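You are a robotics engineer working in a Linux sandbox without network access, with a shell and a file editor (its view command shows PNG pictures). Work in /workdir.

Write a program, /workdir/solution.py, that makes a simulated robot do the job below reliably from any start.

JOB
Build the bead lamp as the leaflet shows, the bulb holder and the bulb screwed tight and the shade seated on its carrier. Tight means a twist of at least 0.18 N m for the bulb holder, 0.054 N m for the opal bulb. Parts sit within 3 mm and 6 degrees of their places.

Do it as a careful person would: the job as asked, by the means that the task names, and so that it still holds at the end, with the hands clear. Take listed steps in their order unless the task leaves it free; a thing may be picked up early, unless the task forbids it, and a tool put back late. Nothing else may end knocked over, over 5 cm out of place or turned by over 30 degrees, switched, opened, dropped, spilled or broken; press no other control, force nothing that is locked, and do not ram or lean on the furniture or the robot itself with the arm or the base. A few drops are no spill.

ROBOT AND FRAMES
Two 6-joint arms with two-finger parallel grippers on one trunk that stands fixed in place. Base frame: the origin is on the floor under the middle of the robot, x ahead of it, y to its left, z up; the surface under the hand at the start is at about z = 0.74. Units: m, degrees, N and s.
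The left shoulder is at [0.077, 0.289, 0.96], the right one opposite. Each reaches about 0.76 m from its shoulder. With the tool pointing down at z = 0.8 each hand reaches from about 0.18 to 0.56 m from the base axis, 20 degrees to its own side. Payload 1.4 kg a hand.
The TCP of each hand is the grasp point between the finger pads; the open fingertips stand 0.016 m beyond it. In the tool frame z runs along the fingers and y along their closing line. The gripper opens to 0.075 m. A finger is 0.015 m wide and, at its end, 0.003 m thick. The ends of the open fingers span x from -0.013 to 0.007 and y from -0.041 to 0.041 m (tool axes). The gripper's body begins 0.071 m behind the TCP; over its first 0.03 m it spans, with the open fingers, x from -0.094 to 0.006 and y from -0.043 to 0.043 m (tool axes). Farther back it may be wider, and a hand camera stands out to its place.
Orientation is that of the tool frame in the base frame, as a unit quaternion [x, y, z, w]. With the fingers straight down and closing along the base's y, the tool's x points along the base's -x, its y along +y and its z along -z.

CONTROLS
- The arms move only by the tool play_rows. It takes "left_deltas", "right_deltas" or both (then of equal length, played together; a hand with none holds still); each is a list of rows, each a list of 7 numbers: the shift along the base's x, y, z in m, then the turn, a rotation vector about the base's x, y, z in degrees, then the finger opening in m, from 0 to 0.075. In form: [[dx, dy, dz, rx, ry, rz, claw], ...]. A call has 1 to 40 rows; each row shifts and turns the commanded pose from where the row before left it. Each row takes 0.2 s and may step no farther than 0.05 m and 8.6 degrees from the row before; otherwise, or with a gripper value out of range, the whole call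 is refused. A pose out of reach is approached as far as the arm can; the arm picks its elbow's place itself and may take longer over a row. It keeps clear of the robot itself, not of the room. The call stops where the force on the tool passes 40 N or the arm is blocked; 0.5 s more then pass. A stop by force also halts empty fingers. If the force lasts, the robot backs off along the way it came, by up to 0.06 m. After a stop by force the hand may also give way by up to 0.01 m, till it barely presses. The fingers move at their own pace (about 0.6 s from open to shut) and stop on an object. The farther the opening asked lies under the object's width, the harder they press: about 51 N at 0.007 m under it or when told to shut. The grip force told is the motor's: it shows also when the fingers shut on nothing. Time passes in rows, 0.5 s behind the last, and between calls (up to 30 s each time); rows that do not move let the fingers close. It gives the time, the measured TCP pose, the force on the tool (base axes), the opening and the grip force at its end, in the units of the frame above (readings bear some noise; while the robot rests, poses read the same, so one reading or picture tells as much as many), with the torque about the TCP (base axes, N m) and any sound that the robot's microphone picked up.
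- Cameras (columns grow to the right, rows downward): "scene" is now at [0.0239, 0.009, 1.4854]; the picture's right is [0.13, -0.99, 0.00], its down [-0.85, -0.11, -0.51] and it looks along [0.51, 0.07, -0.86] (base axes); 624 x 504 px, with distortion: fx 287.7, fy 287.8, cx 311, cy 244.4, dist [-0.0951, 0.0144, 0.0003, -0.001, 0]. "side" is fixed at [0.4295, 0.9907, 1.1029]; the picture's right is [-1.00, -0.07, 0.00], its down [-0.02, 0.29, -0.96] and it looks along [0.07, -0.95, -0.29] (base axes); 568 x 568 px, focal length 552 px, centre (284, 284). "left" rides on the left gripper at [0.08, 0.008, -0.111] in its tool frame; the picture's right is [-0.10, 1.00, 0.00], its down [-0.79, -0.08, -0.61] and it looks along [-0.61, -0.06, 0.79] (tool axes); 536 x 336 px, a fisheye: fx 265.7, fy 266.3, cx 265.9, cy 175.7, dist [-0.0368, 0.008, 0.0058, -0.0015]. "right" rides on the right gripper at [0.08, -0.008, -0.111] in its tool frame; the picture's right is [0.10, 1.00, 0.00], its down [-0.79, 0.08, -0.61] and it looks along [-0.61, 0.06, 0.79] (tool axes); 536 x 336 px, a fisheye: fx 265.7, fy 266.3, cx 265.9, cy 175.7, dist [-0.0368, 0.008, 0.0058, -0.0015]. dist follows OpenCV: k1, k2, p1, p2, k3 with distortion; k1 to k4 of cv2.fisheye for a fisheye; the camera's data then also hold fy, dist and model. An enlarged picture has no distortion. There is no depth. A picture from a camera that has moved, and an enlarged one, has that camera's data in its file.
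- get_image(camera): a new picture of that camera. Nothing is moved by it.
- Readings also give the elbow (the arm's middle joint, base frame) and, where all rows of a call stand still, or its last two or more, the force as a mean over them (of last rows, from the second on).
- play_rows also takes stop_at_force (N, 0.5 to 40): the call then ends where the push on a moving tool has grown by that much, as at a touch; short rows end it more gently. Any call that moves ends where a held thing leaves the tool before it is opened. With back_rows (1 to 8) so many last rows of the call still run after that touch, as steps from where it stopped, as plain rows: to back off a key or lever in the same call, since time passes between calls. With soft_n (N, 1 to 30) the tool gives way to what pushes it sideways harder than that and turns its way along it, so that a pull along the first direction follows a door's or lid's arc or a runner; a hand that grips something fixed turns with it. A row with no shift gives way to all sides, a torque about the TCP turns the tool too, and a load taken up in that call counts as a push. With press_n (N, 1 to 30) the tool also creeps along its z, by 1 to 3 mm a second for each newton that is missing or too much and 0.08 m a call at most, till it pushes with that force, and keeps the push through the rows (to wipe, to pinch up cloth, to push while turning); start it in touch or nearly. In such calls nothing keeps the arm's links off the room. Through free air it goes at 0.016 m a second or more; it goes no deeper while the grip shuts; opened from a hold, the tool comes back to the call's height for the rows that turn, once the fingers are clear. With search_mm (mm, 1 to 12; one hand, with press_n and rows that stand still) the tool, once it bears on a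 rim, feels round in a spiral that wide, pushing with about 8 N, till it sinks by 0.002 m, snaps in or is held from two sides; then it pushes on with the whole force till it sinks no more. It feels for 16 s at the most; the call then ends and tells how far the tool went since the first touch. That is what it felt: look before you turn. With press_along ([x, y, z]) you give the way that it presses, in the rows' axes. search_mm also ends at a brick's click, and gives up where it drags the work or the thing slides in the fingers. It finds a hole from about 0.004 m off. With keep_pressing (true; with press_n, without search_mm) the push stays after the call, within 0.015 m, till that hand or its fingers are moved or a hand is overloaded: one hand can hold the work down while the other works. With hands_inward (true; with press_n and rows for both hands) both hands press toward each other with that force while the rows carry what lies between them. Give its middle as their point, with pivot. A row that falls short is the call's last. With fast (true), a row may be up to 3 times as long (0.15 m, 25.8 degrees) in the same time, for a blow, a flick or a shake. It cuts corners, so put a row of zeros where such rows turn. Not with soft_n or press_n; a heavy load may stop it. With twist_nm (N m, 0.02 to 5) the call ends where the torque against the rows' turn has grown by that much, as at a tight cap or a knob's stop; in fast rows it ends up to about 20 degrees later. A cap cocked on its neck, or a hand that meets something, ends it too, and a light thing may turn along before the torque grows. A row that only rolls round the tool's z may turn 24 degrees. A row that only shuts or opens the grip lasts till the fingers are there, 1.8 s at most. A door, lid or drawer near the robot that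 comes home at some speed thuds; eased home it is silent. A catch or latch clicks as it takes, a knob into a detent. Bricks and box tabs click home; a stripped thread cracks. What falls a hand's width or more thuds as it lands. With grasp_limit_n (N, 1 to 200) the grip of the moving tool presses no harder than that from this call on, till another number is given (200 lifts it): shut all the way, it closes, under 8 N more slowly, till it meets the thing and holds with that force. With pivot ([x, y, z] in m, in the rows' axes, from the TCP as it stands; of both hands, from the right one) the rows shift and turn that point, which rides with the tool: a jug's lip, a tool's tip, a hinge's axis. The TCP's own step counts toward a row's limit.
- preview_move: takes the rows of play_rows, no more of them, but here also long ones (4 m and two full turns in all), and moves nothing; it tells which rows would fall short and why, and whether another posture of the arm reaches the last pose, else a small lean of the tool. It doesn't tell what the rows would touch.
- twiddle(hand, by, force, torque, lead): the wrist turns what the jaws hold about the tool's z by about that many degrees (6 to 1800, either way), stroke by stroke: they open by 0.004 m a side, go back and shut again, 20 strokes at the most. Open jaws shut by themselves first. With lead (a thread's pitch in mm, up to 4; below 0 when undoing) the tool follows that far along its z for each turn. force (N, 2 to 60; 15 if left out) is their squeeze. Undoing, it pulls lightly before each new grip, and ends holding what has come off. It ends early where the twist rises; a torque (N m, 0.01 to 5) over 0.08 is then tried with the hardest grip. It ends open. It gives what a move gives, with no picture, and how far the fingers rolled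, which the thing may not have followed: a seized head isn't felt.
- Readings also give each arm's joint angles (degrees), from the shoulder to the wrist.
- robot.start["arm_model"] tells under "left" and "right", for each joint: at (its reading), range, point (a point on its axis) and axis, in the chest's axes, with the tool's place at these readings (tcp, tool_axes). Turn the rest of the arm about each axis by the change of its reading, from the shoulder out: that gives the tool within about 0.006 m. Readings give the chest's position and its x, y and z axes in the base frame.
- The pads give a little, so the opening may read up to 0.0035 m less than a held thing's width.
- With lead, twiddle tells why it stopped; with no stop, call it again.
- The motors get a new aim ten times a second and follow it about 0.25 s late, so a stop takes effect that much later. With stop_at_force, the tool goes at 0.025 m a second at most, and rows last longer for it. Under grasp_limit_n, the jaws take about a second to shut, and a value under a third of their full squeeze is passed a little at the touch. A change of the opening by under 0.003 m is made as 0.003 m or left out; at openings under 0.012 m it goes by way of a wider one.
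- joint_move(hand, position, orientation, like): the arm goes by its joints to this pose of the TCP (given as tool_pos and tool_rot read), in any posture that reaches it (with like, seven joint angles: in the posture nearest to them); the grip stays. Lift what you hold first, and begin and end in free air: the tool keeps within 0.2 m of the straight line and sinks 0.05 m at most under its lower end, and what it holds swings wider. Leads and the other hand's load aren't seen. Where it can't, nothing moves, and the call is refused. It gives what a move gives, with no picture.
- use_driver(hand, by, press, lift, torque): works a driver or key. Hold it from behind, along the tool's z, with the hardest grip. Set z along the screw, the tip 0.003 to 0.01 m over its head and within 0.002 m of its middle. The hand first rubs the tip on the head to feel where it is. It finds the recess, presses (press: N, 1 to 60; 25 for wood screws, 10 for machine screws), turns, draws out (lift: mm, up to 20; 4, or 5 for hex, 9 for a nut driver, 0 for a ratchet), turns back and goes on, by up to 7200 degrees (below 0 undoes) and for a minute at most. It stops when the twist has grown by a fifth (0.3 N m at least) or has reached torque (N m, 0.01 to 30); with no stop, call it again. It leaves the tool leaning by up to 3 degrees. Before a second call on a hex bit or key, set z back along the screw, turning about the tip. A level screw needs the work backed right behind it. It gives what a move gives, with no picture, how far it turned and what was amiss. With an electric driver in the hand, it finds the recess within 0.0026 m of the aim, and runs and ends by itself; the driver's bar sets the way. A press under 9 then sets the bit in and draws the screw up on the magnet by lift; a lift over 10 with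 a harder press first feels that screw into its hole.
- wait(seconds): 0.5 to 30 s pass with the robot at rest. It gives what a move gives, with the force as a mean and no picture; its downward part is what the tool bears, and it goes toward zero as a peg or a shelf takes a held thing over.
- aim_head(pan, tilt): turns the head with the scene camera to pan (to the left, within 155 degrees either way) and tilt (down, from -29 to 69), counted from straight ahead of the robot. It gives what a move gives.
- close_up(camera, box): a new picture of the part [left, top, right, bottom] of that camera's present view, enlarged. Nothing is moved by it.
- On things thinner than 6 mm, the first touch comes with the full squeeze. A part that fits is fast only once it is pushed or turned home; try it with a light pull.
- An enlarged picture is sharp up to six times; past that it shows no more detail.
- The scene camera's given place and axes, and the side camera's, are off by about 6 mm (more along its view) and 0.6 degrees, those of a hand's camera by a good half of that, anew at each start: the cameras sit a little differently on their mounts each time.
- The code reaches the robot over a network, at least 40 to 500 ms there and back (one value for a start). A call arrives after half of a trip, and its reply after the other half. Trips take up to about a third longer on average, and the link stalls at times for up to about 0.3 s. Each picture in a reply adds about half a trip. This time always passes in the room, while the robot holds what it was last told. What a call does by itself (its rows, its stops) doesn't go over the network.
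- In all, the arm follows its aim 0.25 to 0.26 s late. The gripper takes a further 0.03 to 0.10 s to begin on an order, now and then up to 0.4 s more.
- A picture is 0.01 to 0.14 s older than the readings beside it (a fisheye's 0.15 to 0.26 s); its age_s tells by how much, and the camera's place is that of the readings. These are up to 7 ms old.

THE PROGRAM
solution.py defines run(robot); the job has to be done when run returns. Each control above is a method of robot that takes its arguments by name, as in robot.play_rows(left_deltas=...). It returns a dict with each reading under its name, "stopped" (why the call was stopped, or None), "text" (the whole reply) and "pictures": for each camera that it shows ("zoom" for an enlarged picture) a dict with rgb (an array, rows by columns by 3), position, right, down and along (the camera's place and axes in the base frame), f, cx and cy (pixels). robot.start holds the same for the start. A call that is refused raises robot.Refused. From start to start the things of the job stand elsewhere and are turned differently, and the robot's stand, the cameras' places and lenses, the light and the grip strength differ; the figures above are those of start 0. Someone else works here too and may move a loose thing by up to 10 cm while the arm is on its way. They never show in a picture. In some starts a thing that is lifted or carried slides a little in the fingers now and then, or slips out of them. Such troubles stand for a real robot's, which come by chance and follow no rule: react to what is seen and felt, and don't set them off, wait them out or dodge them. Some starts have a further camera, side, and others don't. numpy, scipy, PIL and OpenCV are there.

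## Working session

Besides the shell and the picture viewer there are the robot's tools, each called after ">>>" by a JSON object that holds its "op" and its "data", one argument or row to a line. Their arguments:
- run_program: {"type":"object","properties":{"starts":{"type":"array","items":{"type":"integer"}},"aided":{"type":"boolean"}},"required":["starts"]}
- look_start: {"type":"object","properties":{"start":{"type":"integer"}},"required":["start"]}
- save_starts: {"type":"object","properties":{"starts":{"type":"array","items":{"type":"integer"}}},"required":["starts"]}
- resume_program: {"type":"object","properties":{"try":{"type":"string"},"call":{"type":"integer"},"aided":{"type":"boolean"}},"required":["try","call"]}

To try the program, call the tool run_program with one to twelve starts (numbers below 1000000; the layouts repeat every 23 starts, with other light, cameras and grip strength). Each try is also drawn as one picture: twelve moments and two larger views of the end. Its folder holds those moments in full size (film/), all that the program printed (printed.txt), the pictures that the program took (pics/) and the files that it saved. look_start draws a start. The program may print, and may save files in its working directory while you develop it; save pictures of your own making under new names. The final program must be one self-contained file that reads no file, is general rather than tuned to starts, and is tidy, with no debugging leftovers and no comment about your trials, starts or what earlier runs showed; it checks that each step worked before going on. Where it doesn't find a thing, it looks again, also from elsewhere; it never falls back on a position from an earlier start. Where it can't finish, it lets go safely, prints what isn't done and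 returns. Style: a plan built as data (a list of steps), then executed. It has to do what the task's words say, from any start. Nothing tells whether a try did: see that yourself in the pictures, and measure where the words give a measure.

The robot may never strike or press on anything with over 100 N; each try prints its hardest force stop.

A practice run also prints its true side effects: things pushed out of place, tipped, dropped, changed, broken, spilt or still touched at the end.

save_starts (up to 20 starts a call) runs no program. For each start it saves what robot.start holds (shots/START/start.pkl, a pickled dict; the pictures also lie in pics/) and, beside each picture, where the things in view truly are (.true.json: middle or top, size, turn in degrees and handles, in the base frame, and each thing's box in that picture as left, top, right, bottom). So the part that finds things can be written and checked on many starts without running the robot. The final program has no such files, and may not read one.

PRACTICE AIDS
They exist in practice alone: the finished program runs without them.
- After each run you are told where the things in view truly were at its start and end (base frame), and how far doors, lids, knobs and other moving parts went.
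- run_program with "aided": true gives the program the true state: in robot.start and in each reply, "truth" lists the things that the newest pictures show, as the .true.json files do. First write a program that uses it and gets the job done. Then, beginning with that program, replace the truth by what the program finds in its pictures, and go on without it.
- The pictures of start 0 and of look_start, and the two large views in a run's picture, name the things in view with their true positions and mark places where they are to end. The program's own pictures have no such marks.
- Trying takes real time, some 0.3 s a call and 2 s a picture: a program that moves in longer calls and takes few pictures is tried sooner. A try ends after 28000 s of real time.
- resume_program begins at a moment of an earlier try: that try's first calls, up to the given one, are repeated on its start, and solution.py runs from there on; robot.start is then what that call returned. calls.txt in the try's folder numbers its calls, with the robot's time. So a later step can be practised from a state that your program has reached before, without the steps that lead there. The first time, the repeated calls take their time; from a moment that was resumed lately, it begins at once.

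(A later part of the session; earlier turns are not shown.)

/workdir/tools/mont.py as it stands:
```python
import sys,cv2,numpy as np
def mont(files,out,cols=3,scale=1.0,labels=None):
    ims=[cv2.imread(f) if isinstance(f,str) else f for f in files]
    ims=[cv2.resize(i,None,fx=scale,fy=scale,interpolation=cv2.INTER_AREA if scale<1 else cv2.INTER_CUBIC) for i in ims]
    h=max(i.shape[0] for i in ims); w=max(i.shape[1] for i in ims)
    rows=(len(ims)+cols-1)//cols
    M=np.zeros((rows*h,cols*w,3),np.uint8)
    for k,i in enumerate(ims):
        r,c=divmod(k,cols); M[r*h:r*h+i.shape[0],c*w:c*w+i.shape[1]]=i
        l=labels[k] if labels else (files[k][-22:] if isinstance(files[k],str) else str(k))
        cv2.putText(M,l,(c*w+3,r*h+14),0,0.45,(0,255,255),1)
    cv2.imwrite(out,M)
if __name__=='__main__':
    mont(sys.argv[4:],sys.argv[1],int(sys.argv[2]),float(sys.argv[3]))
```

>>> {"op": "run_program", "data": {
  "starts": [5],
  "aided": true
}}

```text
start 5: the program ran to its end; ended at 2 s after 9 calls; force stops 0; side effects: none; picture: runs/003_start5/film.png
truly, at the start (base frame, m): weighted lamp foot middle [0.463, 0.098, 0.825], turned -31.0 degrees; blue lamp bead middle [0.539, 0.269, 0.759], turned -180.0 degrees; cream lamp bead middle [0.35, 0.304, 0.756], turned -150.0 degrees; red lamp bead middle [0.446, 0.317, 0.754], turned 10.0 degrees; green lamp bead middle [0.594, 0.089, 0.752], turned 105.0 degrees; brass shade carrier middle [0.492, 0.568, 0.748], turned 96.0 degrees; coiled rope shade middle [0.525, -0.26, 0.806], turned 86.0 degrees; bulb holder middle [0.407, -0.045, 0.753], turned 150.0 degrees; opal bulb middle [0.351, -0.191, 0.757], turned -89.0 degrees
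truly, at the end (base frame, m): weighted lamp foot middle [0.463, 0.098, 0.825], turned -31.0 degrees; blue lamp bead middle [0.539, 0.269, 0.759], turned -180.0 degrees; cream lamp bead middle [0.35, 0.304, 0.756], turned -150.0 degrees; red lamp bead middle [0.446, 0.317, 0.754], turned 10.0 degrees; green lamp bead middle [0.594, 0.089, 0.752], turned 105.0 degrees; brass shade carrier middle [0.492, 0.568, 0.748], turned 96.0 degrees; coiled rope shade middle [0.525, -0.26, 0.806], turned 86.0 degrees; bulb holder middle [0.407, -0.045, 0.753], turned 150.0 degrees; opal bulb middle [0.351, -0.191, 0.757], turned -89.0 degrees
.2, 'age_s': 0.131} (503, 624, 3)
3.56 times; it has an f, cx and cy of its own
leaf1 {'position': array([0.0232, 0.0085, 1.4847]), 'right': array([ 0.1223, -0.9925,  0.    ]), 'down': array([-0.8581, -0.1058, -0.5024]), 'along': array([ 0.4987,  0.0615, -0.8646]), 'f': 2304.2, 'cx': 1079.1, 'cy': 1313.3, 'age_s': 0.119} (503, 624, 3)
6.98 times; it has an f, cx and cy of its own
leaf2 {'position': array([0.0232, 0.0085, 1.4847]), 'right': array([ 0.1223, -0.9925,  0.    ]), 'down': array([-0.8581, -0.1058, -0.5024]), 'along': array([ 0.4987,  0.0615, -0.8646]), 'f': 2383.0, 'cx': 542.4, 'cy': 1338.3, 'age_s': 0.127} (503, 624, 3)
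7.22 times; it has an f, cx and cy of its own
leaf3 {'position': array([0.0232, 0.0085, 1.4847]), 'right': array([ 0.1223, -0.9925,  0.    ]), 'down': array([-0.8581, -0.1058, -0.5024]), 'along': array([ 0.4987,  0.0615, -0.8646]), 'f': 2389.5, 'cx': 1099.9, 'cy': 1046.0, 'age_s': 0.114} (503, 624, 3)
7.24 times; it has an f, cx and cy of its own
leaf4 {'position': array([0.0232, 0.0085, 1.4847]), 'right': array([ 0.1223, -0.9925,  0.    ]), 'down': array([-0.8581, -0.1058, -0.5024]), 'along': array([ 0.4987,  0.0615, -0.8646]), 'f': 2453.4, 'cx': 546.8, 'cy': 1058.4, 'age_s': 0.112} (503, 624, 3)
7.43 times; it has an f, cx and cy of its own
parts {'position': array([0.0232, 0.0085, 1.4847]), 'right': array([ 0.1223, -0.9925,  0.    ]), 'down': array([-0.8581, -0.1058, -0.5024]), 'along': array([ 0.4987,  0.0615, -0.8646]), 'f': 1196.5, 'cx': 185.4, 'cy': 249.3, 'age_s': 0.11} (503, 624, 3)
3.62 times; it has an f, cx and cy of its own
carrier {'position': array([0.0232, 0.0085, 1.4847]), 'right': array([ 0.1223, -0.9925,  0.    ]), 'down': array([-0.8581, -0.1058, -0.5024]), 'along': array([ 0.4987,  0.0615, -0.8646]), 'f': 2265.2, 'cx': 1523.0, 'cy': 533.6, 'age_s': 0.131} (503, 624, 3)
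6.86 times; it has an f, cx and cy of its own
holder {'position': array([0.0232, 0.0085, 1.4847]), 'right': array([ 0.1223, -0.9925,  0.    ]), 'down': array([-0.8581, -0.1057, -0.5024]), 'along': array([ 0.4987,  0.0615, -0.8646]), 'f': 4092.6, 'cx': -173.9, 'cy': 57.0, 'age_s': 0.119} (503, 624, 3)
12.39 times; it has an f, cx and cy of its own
bulb {'position': array([0.0232, 0.0085, 1.4847]), 'right': array([ 0.1223, -0.9925,  0.    ]), 'down': array([-0.8581, -0.1057, -0.5024]), 'along': array([ 0.4987,  0.0615, -0.8646]), 'f': 3986.8, 'cx': -837.1, 'cy': -245.4, 'age_s': 0.126} (503, 624, 3)
12.07 times; it has an f, cx and cy of its own
```

```bash
cd /workdir; ls -R runs/003_start5 | head -60; cat runs/003_start5/calls.txt; cd runs/003_start5; python3 ../../tools/mont.py ../../view/a.png 2 1.4 leaf1.png leaf2.png leaf3.png leaf4.png;  python3 ../../tools/mont.py ../../view/b.png 3 1 leaf.png parts.png carrier.png holder.png bulb.png
```

```text
runs/003_start5:
bulb.png
calls.txt
carrier.png
film
film.png
holder.png
leaf.png
leaf1.png
leaf2.png
leaf3.png
leaf4.png
parts.png
pics
printed.txt
solution.py

runs/003_start5/film:
00_0s.png
01_0s.png
02_0s.png
03_0s.png
04_0s.png
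05_0s.png
06_2s.png
07_2s.png
08_2s.png
09_2s.png
10_2s.png
11_2s.png

runs/003_start5/pics:
000_left.json
000_left.png
000_right.json
000_right.png
000_scene.json
000_scene.png
000_side.json
000_side.png
001_zoom.json
001_zoom.png
002_zoom.json
002_zoom.png
003_zoom.json
003_zoom.png
004_zoom.json
004_zoom.png
005_zoom.json
005_zoom.png
006_zoom.json
006_zoom.png
007_zoom.json
007_zoom.png
008_zoom.json
008_zoom.png
009_zoom.json
009_zoom.png
1 0.1 s close_up
2 0.3 s close_up
3 0.6 s close_up
4 0.8 s close_up
5 1.0 s close_up
6 1.2 s close_up
7 1.5 s close_up
8 1.7 s close_up
9 1.9 s close_up
```

View /workdir/view/a.png

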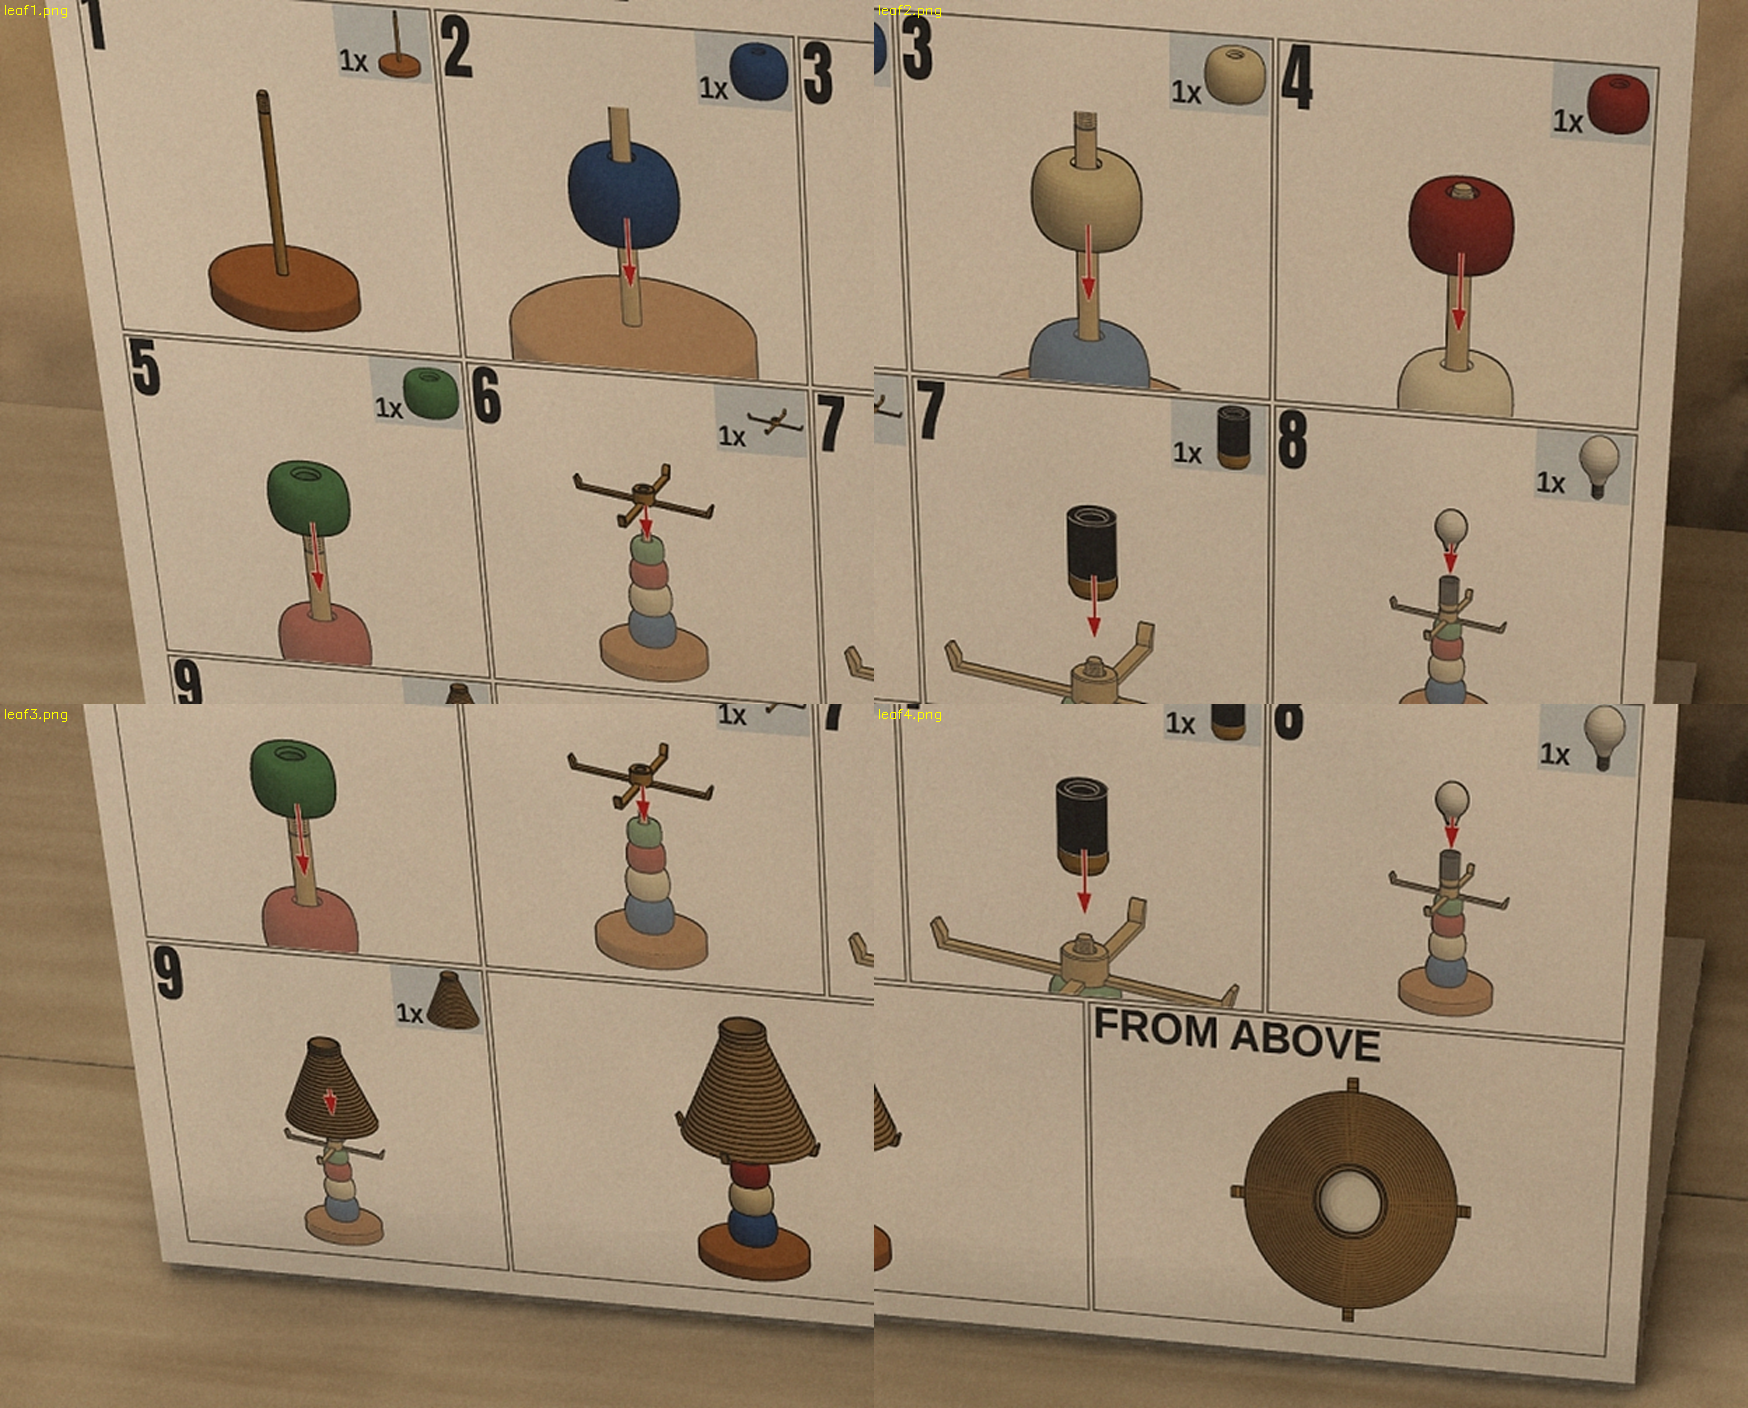

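View /workdir/view/b.png

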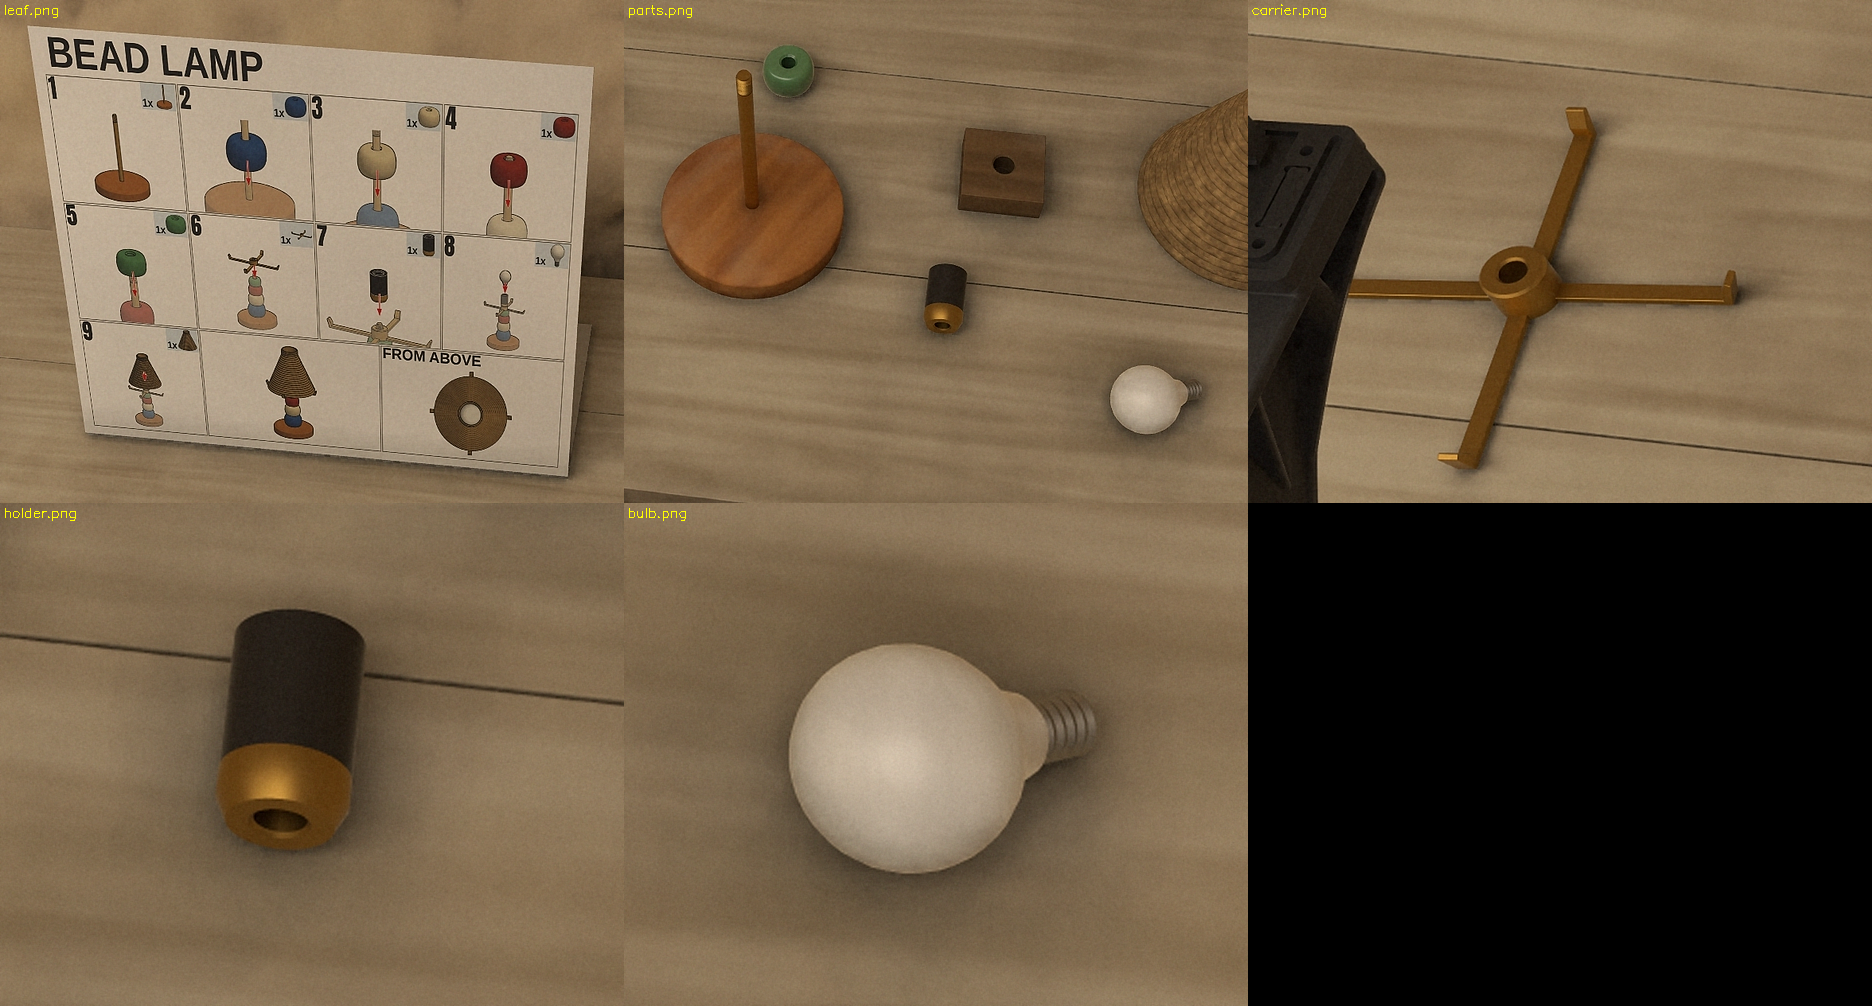

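```bash
cd /workdir; mkdir -p src
cat > tools/kin0.py <<'E'
import numpy as np,pickle
from scipy.spatial.transform import Rotation as Rot
np.set_printoptions(precision=4,suppress=True,linewidth=150)
for s in (0,1,5):
  d=pickle.load(open(f'/workdir/shots/{s}/start.pkl','rb'))
  for h in('left','right'):
    m=d['arm_model'][h]
    J=[0,1,3,4,5,6]
    P=np.array(m['point'])[J];A=np.array(m['axis'])[J];at=np.array(m['at'])[J]
    A/=np.linalg.norm(A,axis=1)[:,None]
    q=np.array([0,0,90,0,90,0.])
    R=np.eye(3);t=np.zeros(3);pts=[];axs=[]
    for i in range(6):
        pts.append(R@P[i]+t);axs.append(R@A[i])
        Ri=Rot.from_rotvec(A[i]*np.radians(q[i]-at[i])).as_matrix()
        t=t+R@(P[i]-Ri@P[i]);R=R@Ri
    print(s,h);print(np.c_[pts,axs]);print(R@np.array(m['tcp'])+t);print(R@np.array(m['tool_axes']).T)
    if s: break
E
python3 tools/kin0.py; python3 - <<'E'
import pickle,numpy as np
for s in range(0,23,2):
    d=pickle.load(open(f'/workdir/shots/{s}/start.pkl','rb'))
    print(s,[(c,p['f'],p['cx'],p['cy'],p['rgb'].shape[:2],round(p['rgb'].mean())) for c,p in d['pictures'].items() if c!='side'],d['pictures']['scene']['position'])
E
```

```text
0 left
[[ 0.06    0.3    -0.0409  0.      0.     -1.    ]
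 [ 0.08    0.3     0.     -0.      1.      0.    ]
 [ 0.08    0.3     0.2641 -0.      1.     -0.    ]
 [ 0.325   0.2999  0.324  -0.      1.     -0.    ]
 [ 0.399   0.3     0.3636 -0.0001 -0.      1.    ]
 [ 0.4343  0.3     0.3241 -1.      0.     -0.0001]]
[0.5653 0.3    0.2801]
[[ 0.0001  0.      1.    ]
 [ 0.      1.     -0.    ]
 [-1.      0.      0.0001]]
0 right
[[ 0.06   -0.3    -0.0409  0.      0.      1.    ]
 [ 0.08   -0.3     0.      0.0001  1.      0.    ]
 [ 0.08   -0.3     0.264   0.0001  1.     -0.    ]
 [ 0.325  -0.3     0.324   0.0001  1.     -0.    ]
 [ 0.399  -0.3     0.3635  0.0001 -0.     -1.    ]
 [ 0.4343 -0.3001  0.324   1.     -0.0001  0.0002]]
[ 0.5653 -0.3001  0.28  ]
[[ 0.0001  0.0001  1.    ]
 [-0.      1.     -0.0001]
 [-1.     -0.      0.0002]]
1 left
[[ 0.06    0.3    -0.0409  0.      0.     -1.    ]
 [ 0.08    0.3     0.      0.0001  1.      0.    ]
 [ 0.08    0.3     0.264   0.0001  1.     -0.    ]
 [ 0.3251  0.3     0.324   0.0001  1.      0.    ]
 [ 0.3991  0.3     0.3635  0.     -0.      1.    ]
 [ 0.4344  0.3     0.3239 -1.     -0.      0.    ]]
[0.5654 0.3    0.28  ]
[[-0.      0.      1.    ]
 [-0.0001  1.      0.    ]
 [-1.     -0.0001 -0.    ]]
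5 left
[[ 0.06    0.3    -0.0409  0.      0.     -1.    ]
 [ 0.08    0.3     0.      0.0001  1.      0.    ]
 [ 0.0799  0.3     0.264   0.0001  1.     -0.    ]
 [ 0.325   0.3     0.324   0.0001  1.     -0.    ]
 [ 0.399   0.3     0.3635 -0.0001  0.      1.    ]
 [ 0.4343  0.3     0.3241 -1.      0.0001 -0.0001]]
[0.5653 0.3    0.2801]
[[ 0.0001  0.0001  1.    ]
 [-0.      1.     -0.0001]
 [-1.     -0.      0.0001]]
0 [('scene', 287.7, 311.0, 244.4, (504, 624), 115), ('right', 265.7, 265.9, 175.7, (336, 536), 92), ('left', 265.7, 265.9, 175.7, (336, 536), 102)] [0.0239 0.009  1.4854]
2 [('scene', 374.3, 311.0, 244.4, (504, 624), 115), ('right', 265.7, 265.9, 175.7, (336, 536), 97), ('left', 265.7, 265.9, 175.7, (336, 536), 99)] [2.8700e-02 9.0000e-04 1.4899e+00]
4 [('scene', 309.7, 311.0, 244.4, (504, 624), 118), ('right', 265.7, 265.9, 175.7, (336, 536), 94), ('left', 265.7, 265.9, 175.7, (336, 536), 101)] [0.0271 0.0046 1.4883]
6 [('scene', 332.2, 311.0, 244.4, (504, 624), 118), ('right', 265.7, 265.9, 175.7, (336, 536), 110), ('left', 265.7, 265.9, 175.7, (336, 536), 104)] [0.0245 0.0067 1.4856]
8 [('scene', 353.4, 311.0, 244.4, (504, 624), 107), ('right', 265.7, 265.9, 175.7, (336, 536), 94), ('left', 265.7, 265.9, 175.7, (336, 536), 89)] [ 0.024  -0.0068  1.4852]
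10 [('scene', 357.1, 311.0, 244.4, (504, 624), 111), ('right', 265.7, 265.9, 175.7, (336, 536), 82), ('left', 265.7, 265.9, 175.7, (336, 536), 100)] [0.0228 0.0142 1.4852]
12 [('scene', 360.9, 311.0, 244.4, (504, 624), 100), ('right', 265.7, 265.9, 175.7, (336, 536), 78), ('left', 265.7, 265.9, 175.7, (336, 536), 104)] [0.0253 0.0072 1.4866]
14 [('scene', 330.2, 311.0, 244.4, (504, 624), 103), ('right', 265.7, 265.9, 175.7, (336, 536), 102), ('left', 265.7, 265.9, 175.7, (336, 536), 114)] [0.0238 0.014  1.4862]
16 [('scene', 306.7, 311.0, 244.4, (504, 624), 122), ('right', 265.7, 265.9, 175.7, (336, 536), 99), ('left', 265.7, 265.9, 175.7, (336, 536), 104)] [ 0.0307 -0.0066  1.4927]
18 [('scene', 311.2, 311.0, 244.4, (504, 624), 115), ('right', 265.7, 265.9, 175.7, (336, 536), 91), ('left', 265.7, 265.9, 175.7, (336, 536), 98)] [0.0246 0.0102 1.4863]
20 [('scene', 341.3, 311.0, 244.4, (504, 624), 122), ('right', 265.7, 265.9, 175.7, (336, 536), 102), ('left', 265.7, 265.9, 175.7, (336, 536), 96)] [0.0217 0.0035 1.4827]
22 [('scene', 321.0, 311.0, 244.4, (504, 624), 98), ('right', 265.7, 265.9, 175.7, (336, 536), 102), ('left', 265.7, 265.9, 175.7, (336, 536), 102)] [0.0222 0.0147 1.4846]
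```

```bash
cd /workdir; cat > src/a_geom.py <<'E'
import math
import numpy as np
import cv2
from scipy.spatial.transform import Rotation
from scipy.optimize import least_squares
from scipy import ndimage

UP = np.array([0.0, 0.0, 1.0])


def unit(v):
    v = np.asarray(v, float)
    return v / np.linalg.norm(v)


def rot(v):
    """Rotation matrix of a rotation vector (radians)."""
    return cv2.Rodrigues(np.asarray(v, float).reshape(3, 1))[0]


def rotvec(R):
    return Rotation.from_matrix(R).as_rotvec()


def pose(R=None, p=None):
    T = np.eye(4)
    if R is not None:
        T[:3, :3] = R
    if p is not None:
        T[:3, 3] = p
    return T


def inv(T):
    return pose(T[:3, :3].T, -T[:3, :3].T @ T[:3, 3])


def apply(T, p):
    return np.asarray(p) @ T[:3, :3].T + T[:3, 3]


class Kinematics:
    """Forward and inverse kinematics of one arm, from the robot's own arm model."""

    JOINTS = [0, 1, 3, 4, 5, 6]

    def __init__(self, start, side):
        m = start["arm_model"][side]
        chest = pose(np.array(start["chest axes"]).T, start["chest position"])
        self.points = apply(chest, np.array(m["point"])[self.JOINTS])
        axes = np.array(m["axis"])[self.JOINTS] @ chest[:3, :3].T
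        self.axes = axes / np.linalg.norm(axes, axis=1)[:, None]
        self.at = np.radians(m["at"])[self.JOINTS]
        self.low, self.high = np.radians(m["range"])[self.JOINTS].T
        R = Rotation.from_matrix(np.array(m["tool_axes"]).T).as_matrix()
        self.tool = chest @ pose(R, m["tcp"])

    def chain(self, q):
        """Tool pose, and a point on and the direction of each joint's axis."""
        R, t = np.eye(3), np.zeros(3)
        points, axes = np.empty((6, 3)), np.empty((6, 3))
        for i in range(6):
            p, a = self.points[i], self.axes[i]
            points[i], axes[i] = R @ p + t, R @ a
            Ri = rot(a * (q[i] - self.at[i]))
            t = t + R @ (p - Ri @ p)
            R = R @ Ri
        return pose(R, t) @ self.tool, points, axes

    def forward(self, q):
        return self.chain(q)[0]

    def inverse(self, T, q0, steps=40):
        """Joint angles for a pose, and how far (m) they stay from it."""
        q = np.array(q0, float)
        for _ in range(steps):
            F, points, axes = self.chain(q)
            e = np.r_[T[:3, 3] - F[:3, 3], 0.2 * rotvec(T[:3, :3] @ F[:3, :3].T)]
            miss = np.linalg.norm(e)
            if miss < 2e-5:
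                break
            J = np.r_[np.cross(axes, F[:3, 3] - points).T, 0.2 * axes.T]
            dq = np.linalg.solve(J.T @ J + 1e-4 * np.eye(6), J.T @ e)
            q = np.clip(q + dq * min(1.0, 0.5 / np.abs(dq).max()), self.low, self.high)
        return q, miss
E
cat > tools/ws.py <<'E'
import sys;sys.path.insert(0,'/workdir/src')
from a_geom import *
import pickle
d=pickle.load(open('/workdir/shots/0/start.pkl','rb'))
K=Kinematics(d,'left')
def tool(yaw,pitch=0):
    R=np.array([[-1,0,0],[0,1,0],[0,0,-1.]])
    return rot([0,0,yaw])@rot([0,-pitch,0])@R
print('vertical tool, radial yaw: r from base joint vs z: pitch joint / elbow')
for pitch in (0,20,45,70,-20,-45):
  print('pitch',pitch)
  for z in (0.76,0.85,0.9,0.95,1.0,1.03,1.06,1.1,1.16):
    o=''
    for r in np.arange(0.15,0.8,0.04):
        T=pose(tool(0,np.radians(pitch)),[0.06+r,0.3,z])
        q,m=K.inverse(T,np.radians([0,20,90,60,90,0]),80)
        o+='%4d/%3d'%(np.degrees(q[3]),np.degrees(q[2])) if m<1e-3 else '     .  '
    print(z,'\t',o)
  print('\t',''.join('%8.2f'%r for r in np.arange(0.15,0.8,0.04)))
E
python3 tools/ws.py
```

```text
vertical tool, radial yaw: r from base joint vs z: pitch joint / elbow
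pitch 0
0.76 	   15/153  18/143  22/134  27/123  32/112  37/100  44/ 86  52/ 69  64/ 46     .       .       .       .       .       .       .       .  
0.85 	   45/144  44/135  44/126  46/116  50/105  54/ 93  60/ 79  67/ 61  82/ 30     .       .       .       .       .       .       .       .  
0.9 	   58/135  57/128  56/119  58/109  60/ 99  64/ 86  70/ 71  78/ 51     .       .       .       .       .       .       .       .       .  
0.95 	   71/125  69/118  68/110  69/101  71/ 90  75/ 77  81/ 60     .       .       .       .       .       .       .       .       .       .  
1.0 	   82/114  80/107  79/ 99  80/ 90  83/ 78  87/ 64     .       .       .       .       .       .       .       .       .       .       .  
1.03 	      .    87/100  86/ 91  87/ 82     .       .       .       .       .       .       .       .       .       .       .       .       .  
1.06 	      .       .       .       .       .       .       .       .       .       .       .       .       .       .       .       .       .  
1.1 	      .       .       .       .       .       .       .       .       .       .       .       .       .       .       .       .       .  
1.16 	      .       .       .       .       .       .       .       .       .       .       .       .       .       .       .       .       .  
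	     0.15    0.19    0.23    0.27    0.31    0.35    0.39    0.43    0.47    0.51    0.55    0.59    0.63    0.67    0.71    0.75    0.79
pitch 20
0.76 	   -5/172  -5/163  -4/154  -1/145   2/135   6/124  11/113  17/101  23/ 88  31/ 72  42/ 49     .       .       .       .       .       .  
0.85 	   35/158  29/152  25/144  24/136  24/127  26/117  29/107  33/ 95  39/ 81  46/ 63  59/ 36     .       .       .       .       .       .  
0.9 	   49/147  43/142  39/136  37/129  37/120  38/111  40/100  44/ 88  49/ 73  57/ 54     .       .       .       .       .       .       .  
0.95 	   61/136  55/132  51/126  49/119  48/111  49/102  51/ 91  54/ 78  60/ 62  71/ 37     .       .       .       .       .       .       .  
1.0 	   71/124  66/120  63/114  60/108  60/100  60/ 91  62/ 79  66/ 65  74/ 45     .       .       .       .       .       .       .       .  
1.03 	   77/116  72/112  69/107  67/100  66/ 92  67/ 83  70/ 71  75/ 55  87/ 25     .       .       .       .       .       .       .       .  
1.06 	   83/107  79/103  76/ 98  74/ 92  74/ 84  75/ 73  78/ 60  85/ 40     .       .       .       .       .       .       .       .       .  
1.1 	      .    87/ 91  85/ 86  83/ 79  84/ 70  86/ 58     .       .       .       .       .       .       .       .       .       .       .  
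1.16 	      .       .       .       .       .       .       .       .       .       .       .       .       .       .       .       .       .  
	     0.15    0.19    0.23    0.27    0.31    0.35    0.39    0.43    0.47    0.51    0.55    0.59    0.63    0.67    0.71    0.75    0.79
pitch 45
0.76 	      .       .       .   -51/169 -45/159 -40/150 -34/140 -29/130 -23/119 -17/108 -10/ 95  -2/ 80   6/ 62  23/ 30     .       .       .  
0.85 	   39/173  16/172   0/168  -7/161 -11/153 -12/145 -10/136  -8/126  -5/116   0/104   4/ 91  10/ 76  19/ 57     .       .       .       .  
0.9 	   46/162  30/161  18/158   9/153   4/146   2/139   2/130   3/121   5/110   9/ 99  13/ 86  20/ 70  29/ 49     .       .       .       .  
0.95 	   52/150  40/149  30/147  23/143  18/137  15/130  14/122  14/113  16/103  19/ 92  23/ 78  30/ 61  43/ 33     .       .       .       .  
1.0 	   58/138  49/137  41/135  35/131  30/126  27/120  26/113  26/104  27/ 94  30/ 82  35/ 68  43/ 47     .       .       .       .       .  
1.03 	   62/130  54/130  47/128  41/124  37/119  34/113  33/106  32/ 97  34/ 87  37/ 75  42/ 59  53/ 32     .       .       .       .       .  
1.06 	   66/122  59/122  52/120  47/116  43/112  41/106  39/ 99  39/ 90  41/ 79  44/ 66  51/ 47     .       .       .       .       .       .  
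1.1 	   72/111  66/110  60/108  55/105  52/101  50/ 95  49/ 87  49/ 78  51/ 67  56/ 50     .       .       .       .       .       .       .  
1.16 	   82/ 91  76/ 91  72/ 89  68/ 86  65/ 81  64/ 75  64/ 66  66/ 54  72/ 34     .       .       .       .       .       .       .       .  
	     0.15    0.19    0.23    0.27    0.31    0.35    0.39    0.43    0.47    0.51    0.55    0.59    0.63    0.67    0.71    0.75    0.79
pitch 70
0.76 	      .       .       .       .       .       .       .   -83/145 -74/135 -66/125 -59/114 -51/103 -43/ 89 -34/ 74 -23/ 53     .       .  
0.85 	      .       .       .       .       .   -69/167 -64/157 -60/148 -55/138 -50/128 -44/117 -38/105 -32/ 92 -24/ 77 -14/ 57     .       .  
0.9 	      .       .       .       .   -40/171 -45/163 -46/155 -45/146 -42/136 -39/126 -35/115 -30/103 -24/ 90 -17/ 75  -7/ 54     .       .  
0.95 	      .       .    13/168  -4/166 -17/162 -25/156 -29/149 -30/141 -29/132 -27/122 -24/111 -20/100 -15/ 86  -8/ 70   1/ 48     .       .  
1.0 	      .    35/155  21/156   7/155  -2/152  -9/147 -14/141 -16/133 -17/125 -16/116 -14/105 -10/ 94  -5/ 80   1/ 63  13/ 36     .       .  
1.03 	   49/145  37/148  25/149  14/148   4/146  -1/141  -6/135  -9/128  -9/120  -9/111  -7/101  -4/ 89   0/ 75   7/ 57  28/ 13     .       .  
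1.06 	   50/138  40/141  29/142  19/141  11/139   5/135   0/129  -1/122  -2/115  -2/106   0/ 95   2/ 83   7/ 69  15/ 48     .       .       .  
1.1 	   53/129  43/131  34/132  26/131  19/129  14/125   9/120   7/114   6/106   6/ 97   8/ 87  11/ 74  17/ 58  29/ 28     .       .       .  
1.16 	   58/113  50/115  43/116  36/115  31/113  26/110  22/105  20/ 99  19/ 91  20/ 82  22/ 70  27/ 54  39/ 25     .       .       .       .  
	     0.15    0.19    0.23    0.27    0.31    0.35    0.39    0.43    0.47    0.51    0.55    0.59    0.63    0.67    0.71    0.75    0.79
pitch -20
0.76 	   35/134  41/124  46/113  52/101  59/ 87  68/ 70  80/ 47     .       .       .       .       .       .       .       .       .       .  
0.85 	   57/130  60/119  64/108  68/ 96  74/ 82  82/ 65     .       .       .       .       .       .       .       .       .       .       .  
0.9 	   69/124  71/114  74/103  78/ 91  83/ 76     .       .       .       .       .       .       .       .       .       .       .       .  
0.95 	   81/116  82/106  85/ 95     .       .       .       .       .       .       .       .       .       .       .       .       .       .  
1.0 	      .       .       .       .       .       .       .       .       .       .       .       .       .       .       .       .       .  
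1.03 	      .       .       .       .       .       .       .       .       .       .       .       .       .       .       .       .       .  
1.06 	      .       .       .       .       .       .       .       .       .       .       .       .       .       .       .       .       .  
1.1 	      .       .       .       .       .       .       .       .       .       .       .       .       .       .       .       .       .  
1.16 	      .       .       .       .       .       .       .       .       .       .       .       .       .       .       .       .       .  
	     0.15    0.19    0.23    0.27    0.31    0.35    0.39    0.43    0.47    0.51    0.55    0.59    0.63    0.67    0.71    0.75    0.79
pitch -45
0.76 	   59/112  67/100  75/ 86  84/ 70     .       .       .       .       .       .       .       .       .       .       .       .       .  
0.85 	   74/113  80/101  87/ 87     .       .       .       .       .       .       .       .       .       .       .       .       .       .  
0.9 	   84/111     .       .       .       .       .       .       .       .       .       .       .       .       .       .       .       .  
0.95 	      .       .       .       .       .       .       .       .       .       .       .       .       .       .       .       .       .  
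1.0 	      .       .       .       .       .       .       .       .       .       .       .       .       .       .       .       .       .  
1.03 	      .       .       .       .       .       .       .       .       .       .       .       .       .       .       .       .       .  
1.06 	      .       .       .       .       .       .       .       .       .       .       .       .       .       .       .       .       .  
1.1 	      .       .       .       .       .       .       .       .       .       .       .       .       .       .       .       .       .  
1.16 	      .       .       .       .       .       .       .       .       .       .       .       .       .       .       .       .       .  
	     0.15    0.19    0.23    0.27    0.31    0.35    0.39    0.43    0.47    0.51    0.55    0.59    0.63    0.67    0.71    0.75    0.79
```

```bash
cd /workdir; cat > solution.py <<'E'
import cv2,time,pickle,numpy as np
def run(robot):
    log=[]
    def cu(cam,box,name):
        r=robot.close_up(camera=cam,box=box)
        log.append((name,r))
    t0=time.time()
    P=robot.start['pictures']['side']
    for t in robot.start['truth']['things'] if isinstance(robot.start['truth'],dict) else robot.start['truth']:
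        d=np.array(t['centre'])-P['position']
        u=P['cx']+P['f']*d@P['right']/(d@P['along']);v=P['cy']+P['f']*d@P['down']/(d@P['along'])
        s=max(45,max(t['size'])*0.62*P['f']/(d@P['along']))
        box=[int(max(0,u-s)),int(max(0,v-s)),int(min(568,u+s)),int(min(568,v+s))]
        cu('side',box,t['name'])
    print(robot.start['truth'])
    print(time.time()-t0)
    r=robot.play_rows(left_deltas=[[0,-0.02,0,0,0,0,0.075]]*3)
    print(r['text']);print(r.keys(),r['pictures'].keys())
    for i in range(12):
        r=robot.play_rows(left_deltas=[[0.001,0,0,0,0,0,0.075]])
        print(r['t'],r['left_tool_pos'],r['left_joint angles'],r['left_force'])
    for i in range(12):
        r=robot.play_rows(left_deltas=[[-0.001,0,0,0,0,0,0.075]])
        print(r['t'],r['left_tool_pos'],r['left_joint angles'],r['left_force'])
    for i in range(10):
        r=robot.play_rows(left_deltas=[[0,0,0.001,0,0,0,0.075]])
        print(r['t'],r['left_tool_pos'],r['left_joint angles'],r['left_force'])
    print(robot.preview_move(left_deltas=[[0.5,0,0.001,0,0,0,0.075]])['text'])
    print(robot.wait(seconds=1)['text'])
    print(robot.aim_head(pan=0,tilt=60).keys())
    print([a for a in dir(robot) if a[0]!='_'])
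    pickle.dump(log,open('log.pkl','wb'))
E
```

```text
(no output)
```

>>> {"op": "run_program", "data": {
  "starts": [5],
  "aided": true
}}

```text
start 5: the program ran to its end; ended at 35 s after 47 calls; force stops 0; side effects: none; picture: runs/004_start5/film.png
truly, at the start (base frame, m): weighted lamp foot middle [0.463, 0.098, 0.825], turned -31.0 degrees; blue lamp bead middle [0.539, 0.269, 0.759], turned -180.0 degrees; cream lamp bead middle [0.35, 0.304, 0.756], turned -150.0 degrees; red lamp bead middle [0.446, 0.317, 0.754], turned 10.0 degrees; green lamp bead middle [0.594, 0.089, 0.752], turned 105.0 degrees; brass shade carrier middle [0.492, 0.568, 0.748], turned 96.0 degrees; coiled rope shade middle [0.525, -0.26, 0.806], turned 86.0 degrees; bulb holder middle [0.407, -0.045, 0.753], turned 150.0 degrees; opal bulb middle [0.351, -0.191, 0.757], turned -89.0 degrees
truly, at the end (base frame, m): weighted lamp foot middle [0.463, 0.098, 0.825], turned -31.0 degrees; blue lamp bead middle [0.539, 0.269, 0.759], turned -180.0 degrees; cream lamp bead middle [0.35, 0.304, 0.756], turned -150.0 degrees; red lamp bead middle [0.446, 0.317, 0.754], turned 10.0 degrees; green lamp bead middle [0.594, 0.089, 0.752], turned 105.0 degrees; brass shade carrier middle [0.492, 0.568, 0.748], turned 96.0 degrees; coiled rope shade middle [0.525, -0.26, 0.806], turned 86.0 degrees; bulb holder middle [0.407, -0.045, 0.753], turned 150.0 degrees; opal bulb middle [0.351, -0.191, 0.757], turned -89.0 degrees
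3.8, 0.5, 1.7]
22.3 [0.256, 0.4146, 0.9634] [-25.1, -1.1, 0.0, 109.5, 71.7, 90.8, -24.8] [3.4, 0.6, 1.7]
23.2 [0.2548, 0.4146, 0.964] [-25.3, -1.4, 0.0, 109.7, 71.7, 90.8, -24.9] [5.7, -0.6, 1.6]
24.0 [0.2548, 0.4145, 0.9643] [-25.3, -1.5, 0.0, 109.7, 71.8, 90.8, -24.9] [0.4, -1.6, -0.3]
24.8 [0.2541, 0.4146, 0.9645] [-25.3, -1.5, 0.0, 109.7, 71.9, 90.8, -25.0] [2.5, -0.1, 0.9]
25.7 [0.253, 0.4145, 0.9647] [-25.3, -1.5, 0.0, 109.7, 72.1, 90.8, -25.0] [0.4, -0.4, -2.0]
26.5 [0.2529, 0.4144, 0.9648] [-25.3, -1.5, 0.0, 109.7, 72.2, 90.8, -25.0] [0.9, -1.2, -1.0]
27.3 [0.2522, 0.4141, 0.9651] [-25.3, -1.5, 0.0, 109.6, 72.4, 90.8, -25.0] [0.5, -0.8, -1.6]
28.2 [0.2518, 0.4137, 0.9654] [-25.3, -1.5, 0.0, 109.6, 72.6, 90.8, -24.9] [0.4, -0.3, -3.0]
29.0 [0.2511, 0.4134, 0.9654] [-25.3, -1.6, 0.0, 109.6, 72.7, 90.8, -25.0] [0.0, -0.6, -2.6]
29.8 [0.2509, 0.4132, 0.9668] [-25.3, -1.6, 0.0, 109.3, 73.1, 90.8, -25.0] [0.6, -0.4, -2.1]
30.7 [0.2517, 0.4138, 0.9687] [-25.3, -1.5, 0.0, 108.9, 73.3, 90.8, -25.0] [0.0, -0.7, -2.5]
31.5 [0.251, 0.4136, 0.9689] [-25.4, -1.6, 0.0, 108.8, 73.5, 90.8, -25.1] [-0.5, -0.8, -1.5]
left hand would fall short: row 1 (row 1: joint 4 at its end (1 is at the shoulder); short by 0.317 m and 0.0 degrees; no clear posture reaches the last pose from here)
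t: 33.3
left_tool_pos: [0.2511, 0.4137, 0.9691]
left_tool_rot: [-0.003, 1.0, 0.003, -0.009]
left_force: [-0.5, -0.4, -2.0]
left_mean force: [0.15, -1.16, -2.4]
left_moment: [0.03, -0.02, 0.04]
left_opening: 0.075
left_gripper_force: 0.0
left_joint angles: [-25.4, -1.6, 0.0, 108.8, 73.5, 90.8, -25.1]
left_elbow: [0.0707, 0.3051, 1.2239]
right_tool_pos: [0.2709, -0.4499, 0.988]
right_tool_rot: [0.003, 1.0, -0.008, -0.001]
right_force: [-0.9, 0.1, 0.8]
right_mean force: [-0.14, 0.02, 0.13]
right_moment: [0.0, 0.03, -0.03]
right_opening: 0.075
right_gripper_force: 0.1
right_joint angles: [-30.0, 4.9, 0.0, 97.7, 77.1, 90.8, -29.7]
right_elbow: [0.097, -0.321, 1.2229]
chest position: [0.0, 0.0002, 0.96]
chest axes: [[1.0, 0.0, 0.0], [0.0, 1.0, 0.0], [0.0, 0.0, 1.0]]
head pan, tilt: [7.0, 59.8]
dict_keys(['stopped', 'text', 't', 'left_tool_pos', 'left_tool_rot', 'left_force', 'left_moment', 'left_opening', 'left_gripper_force', 'left_joint angles', 'left_elbow', 'right_tool_pos', 'right_tool_rot', 'right_force', 'right_moment', 'right_opening', 'right_gripper_force', 'right_joint angles', 'right_elbow', 'chest position', 'chest axes', 'head pan, tilt', 'truth', 'pictures'])
['Refused', 'start']
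```

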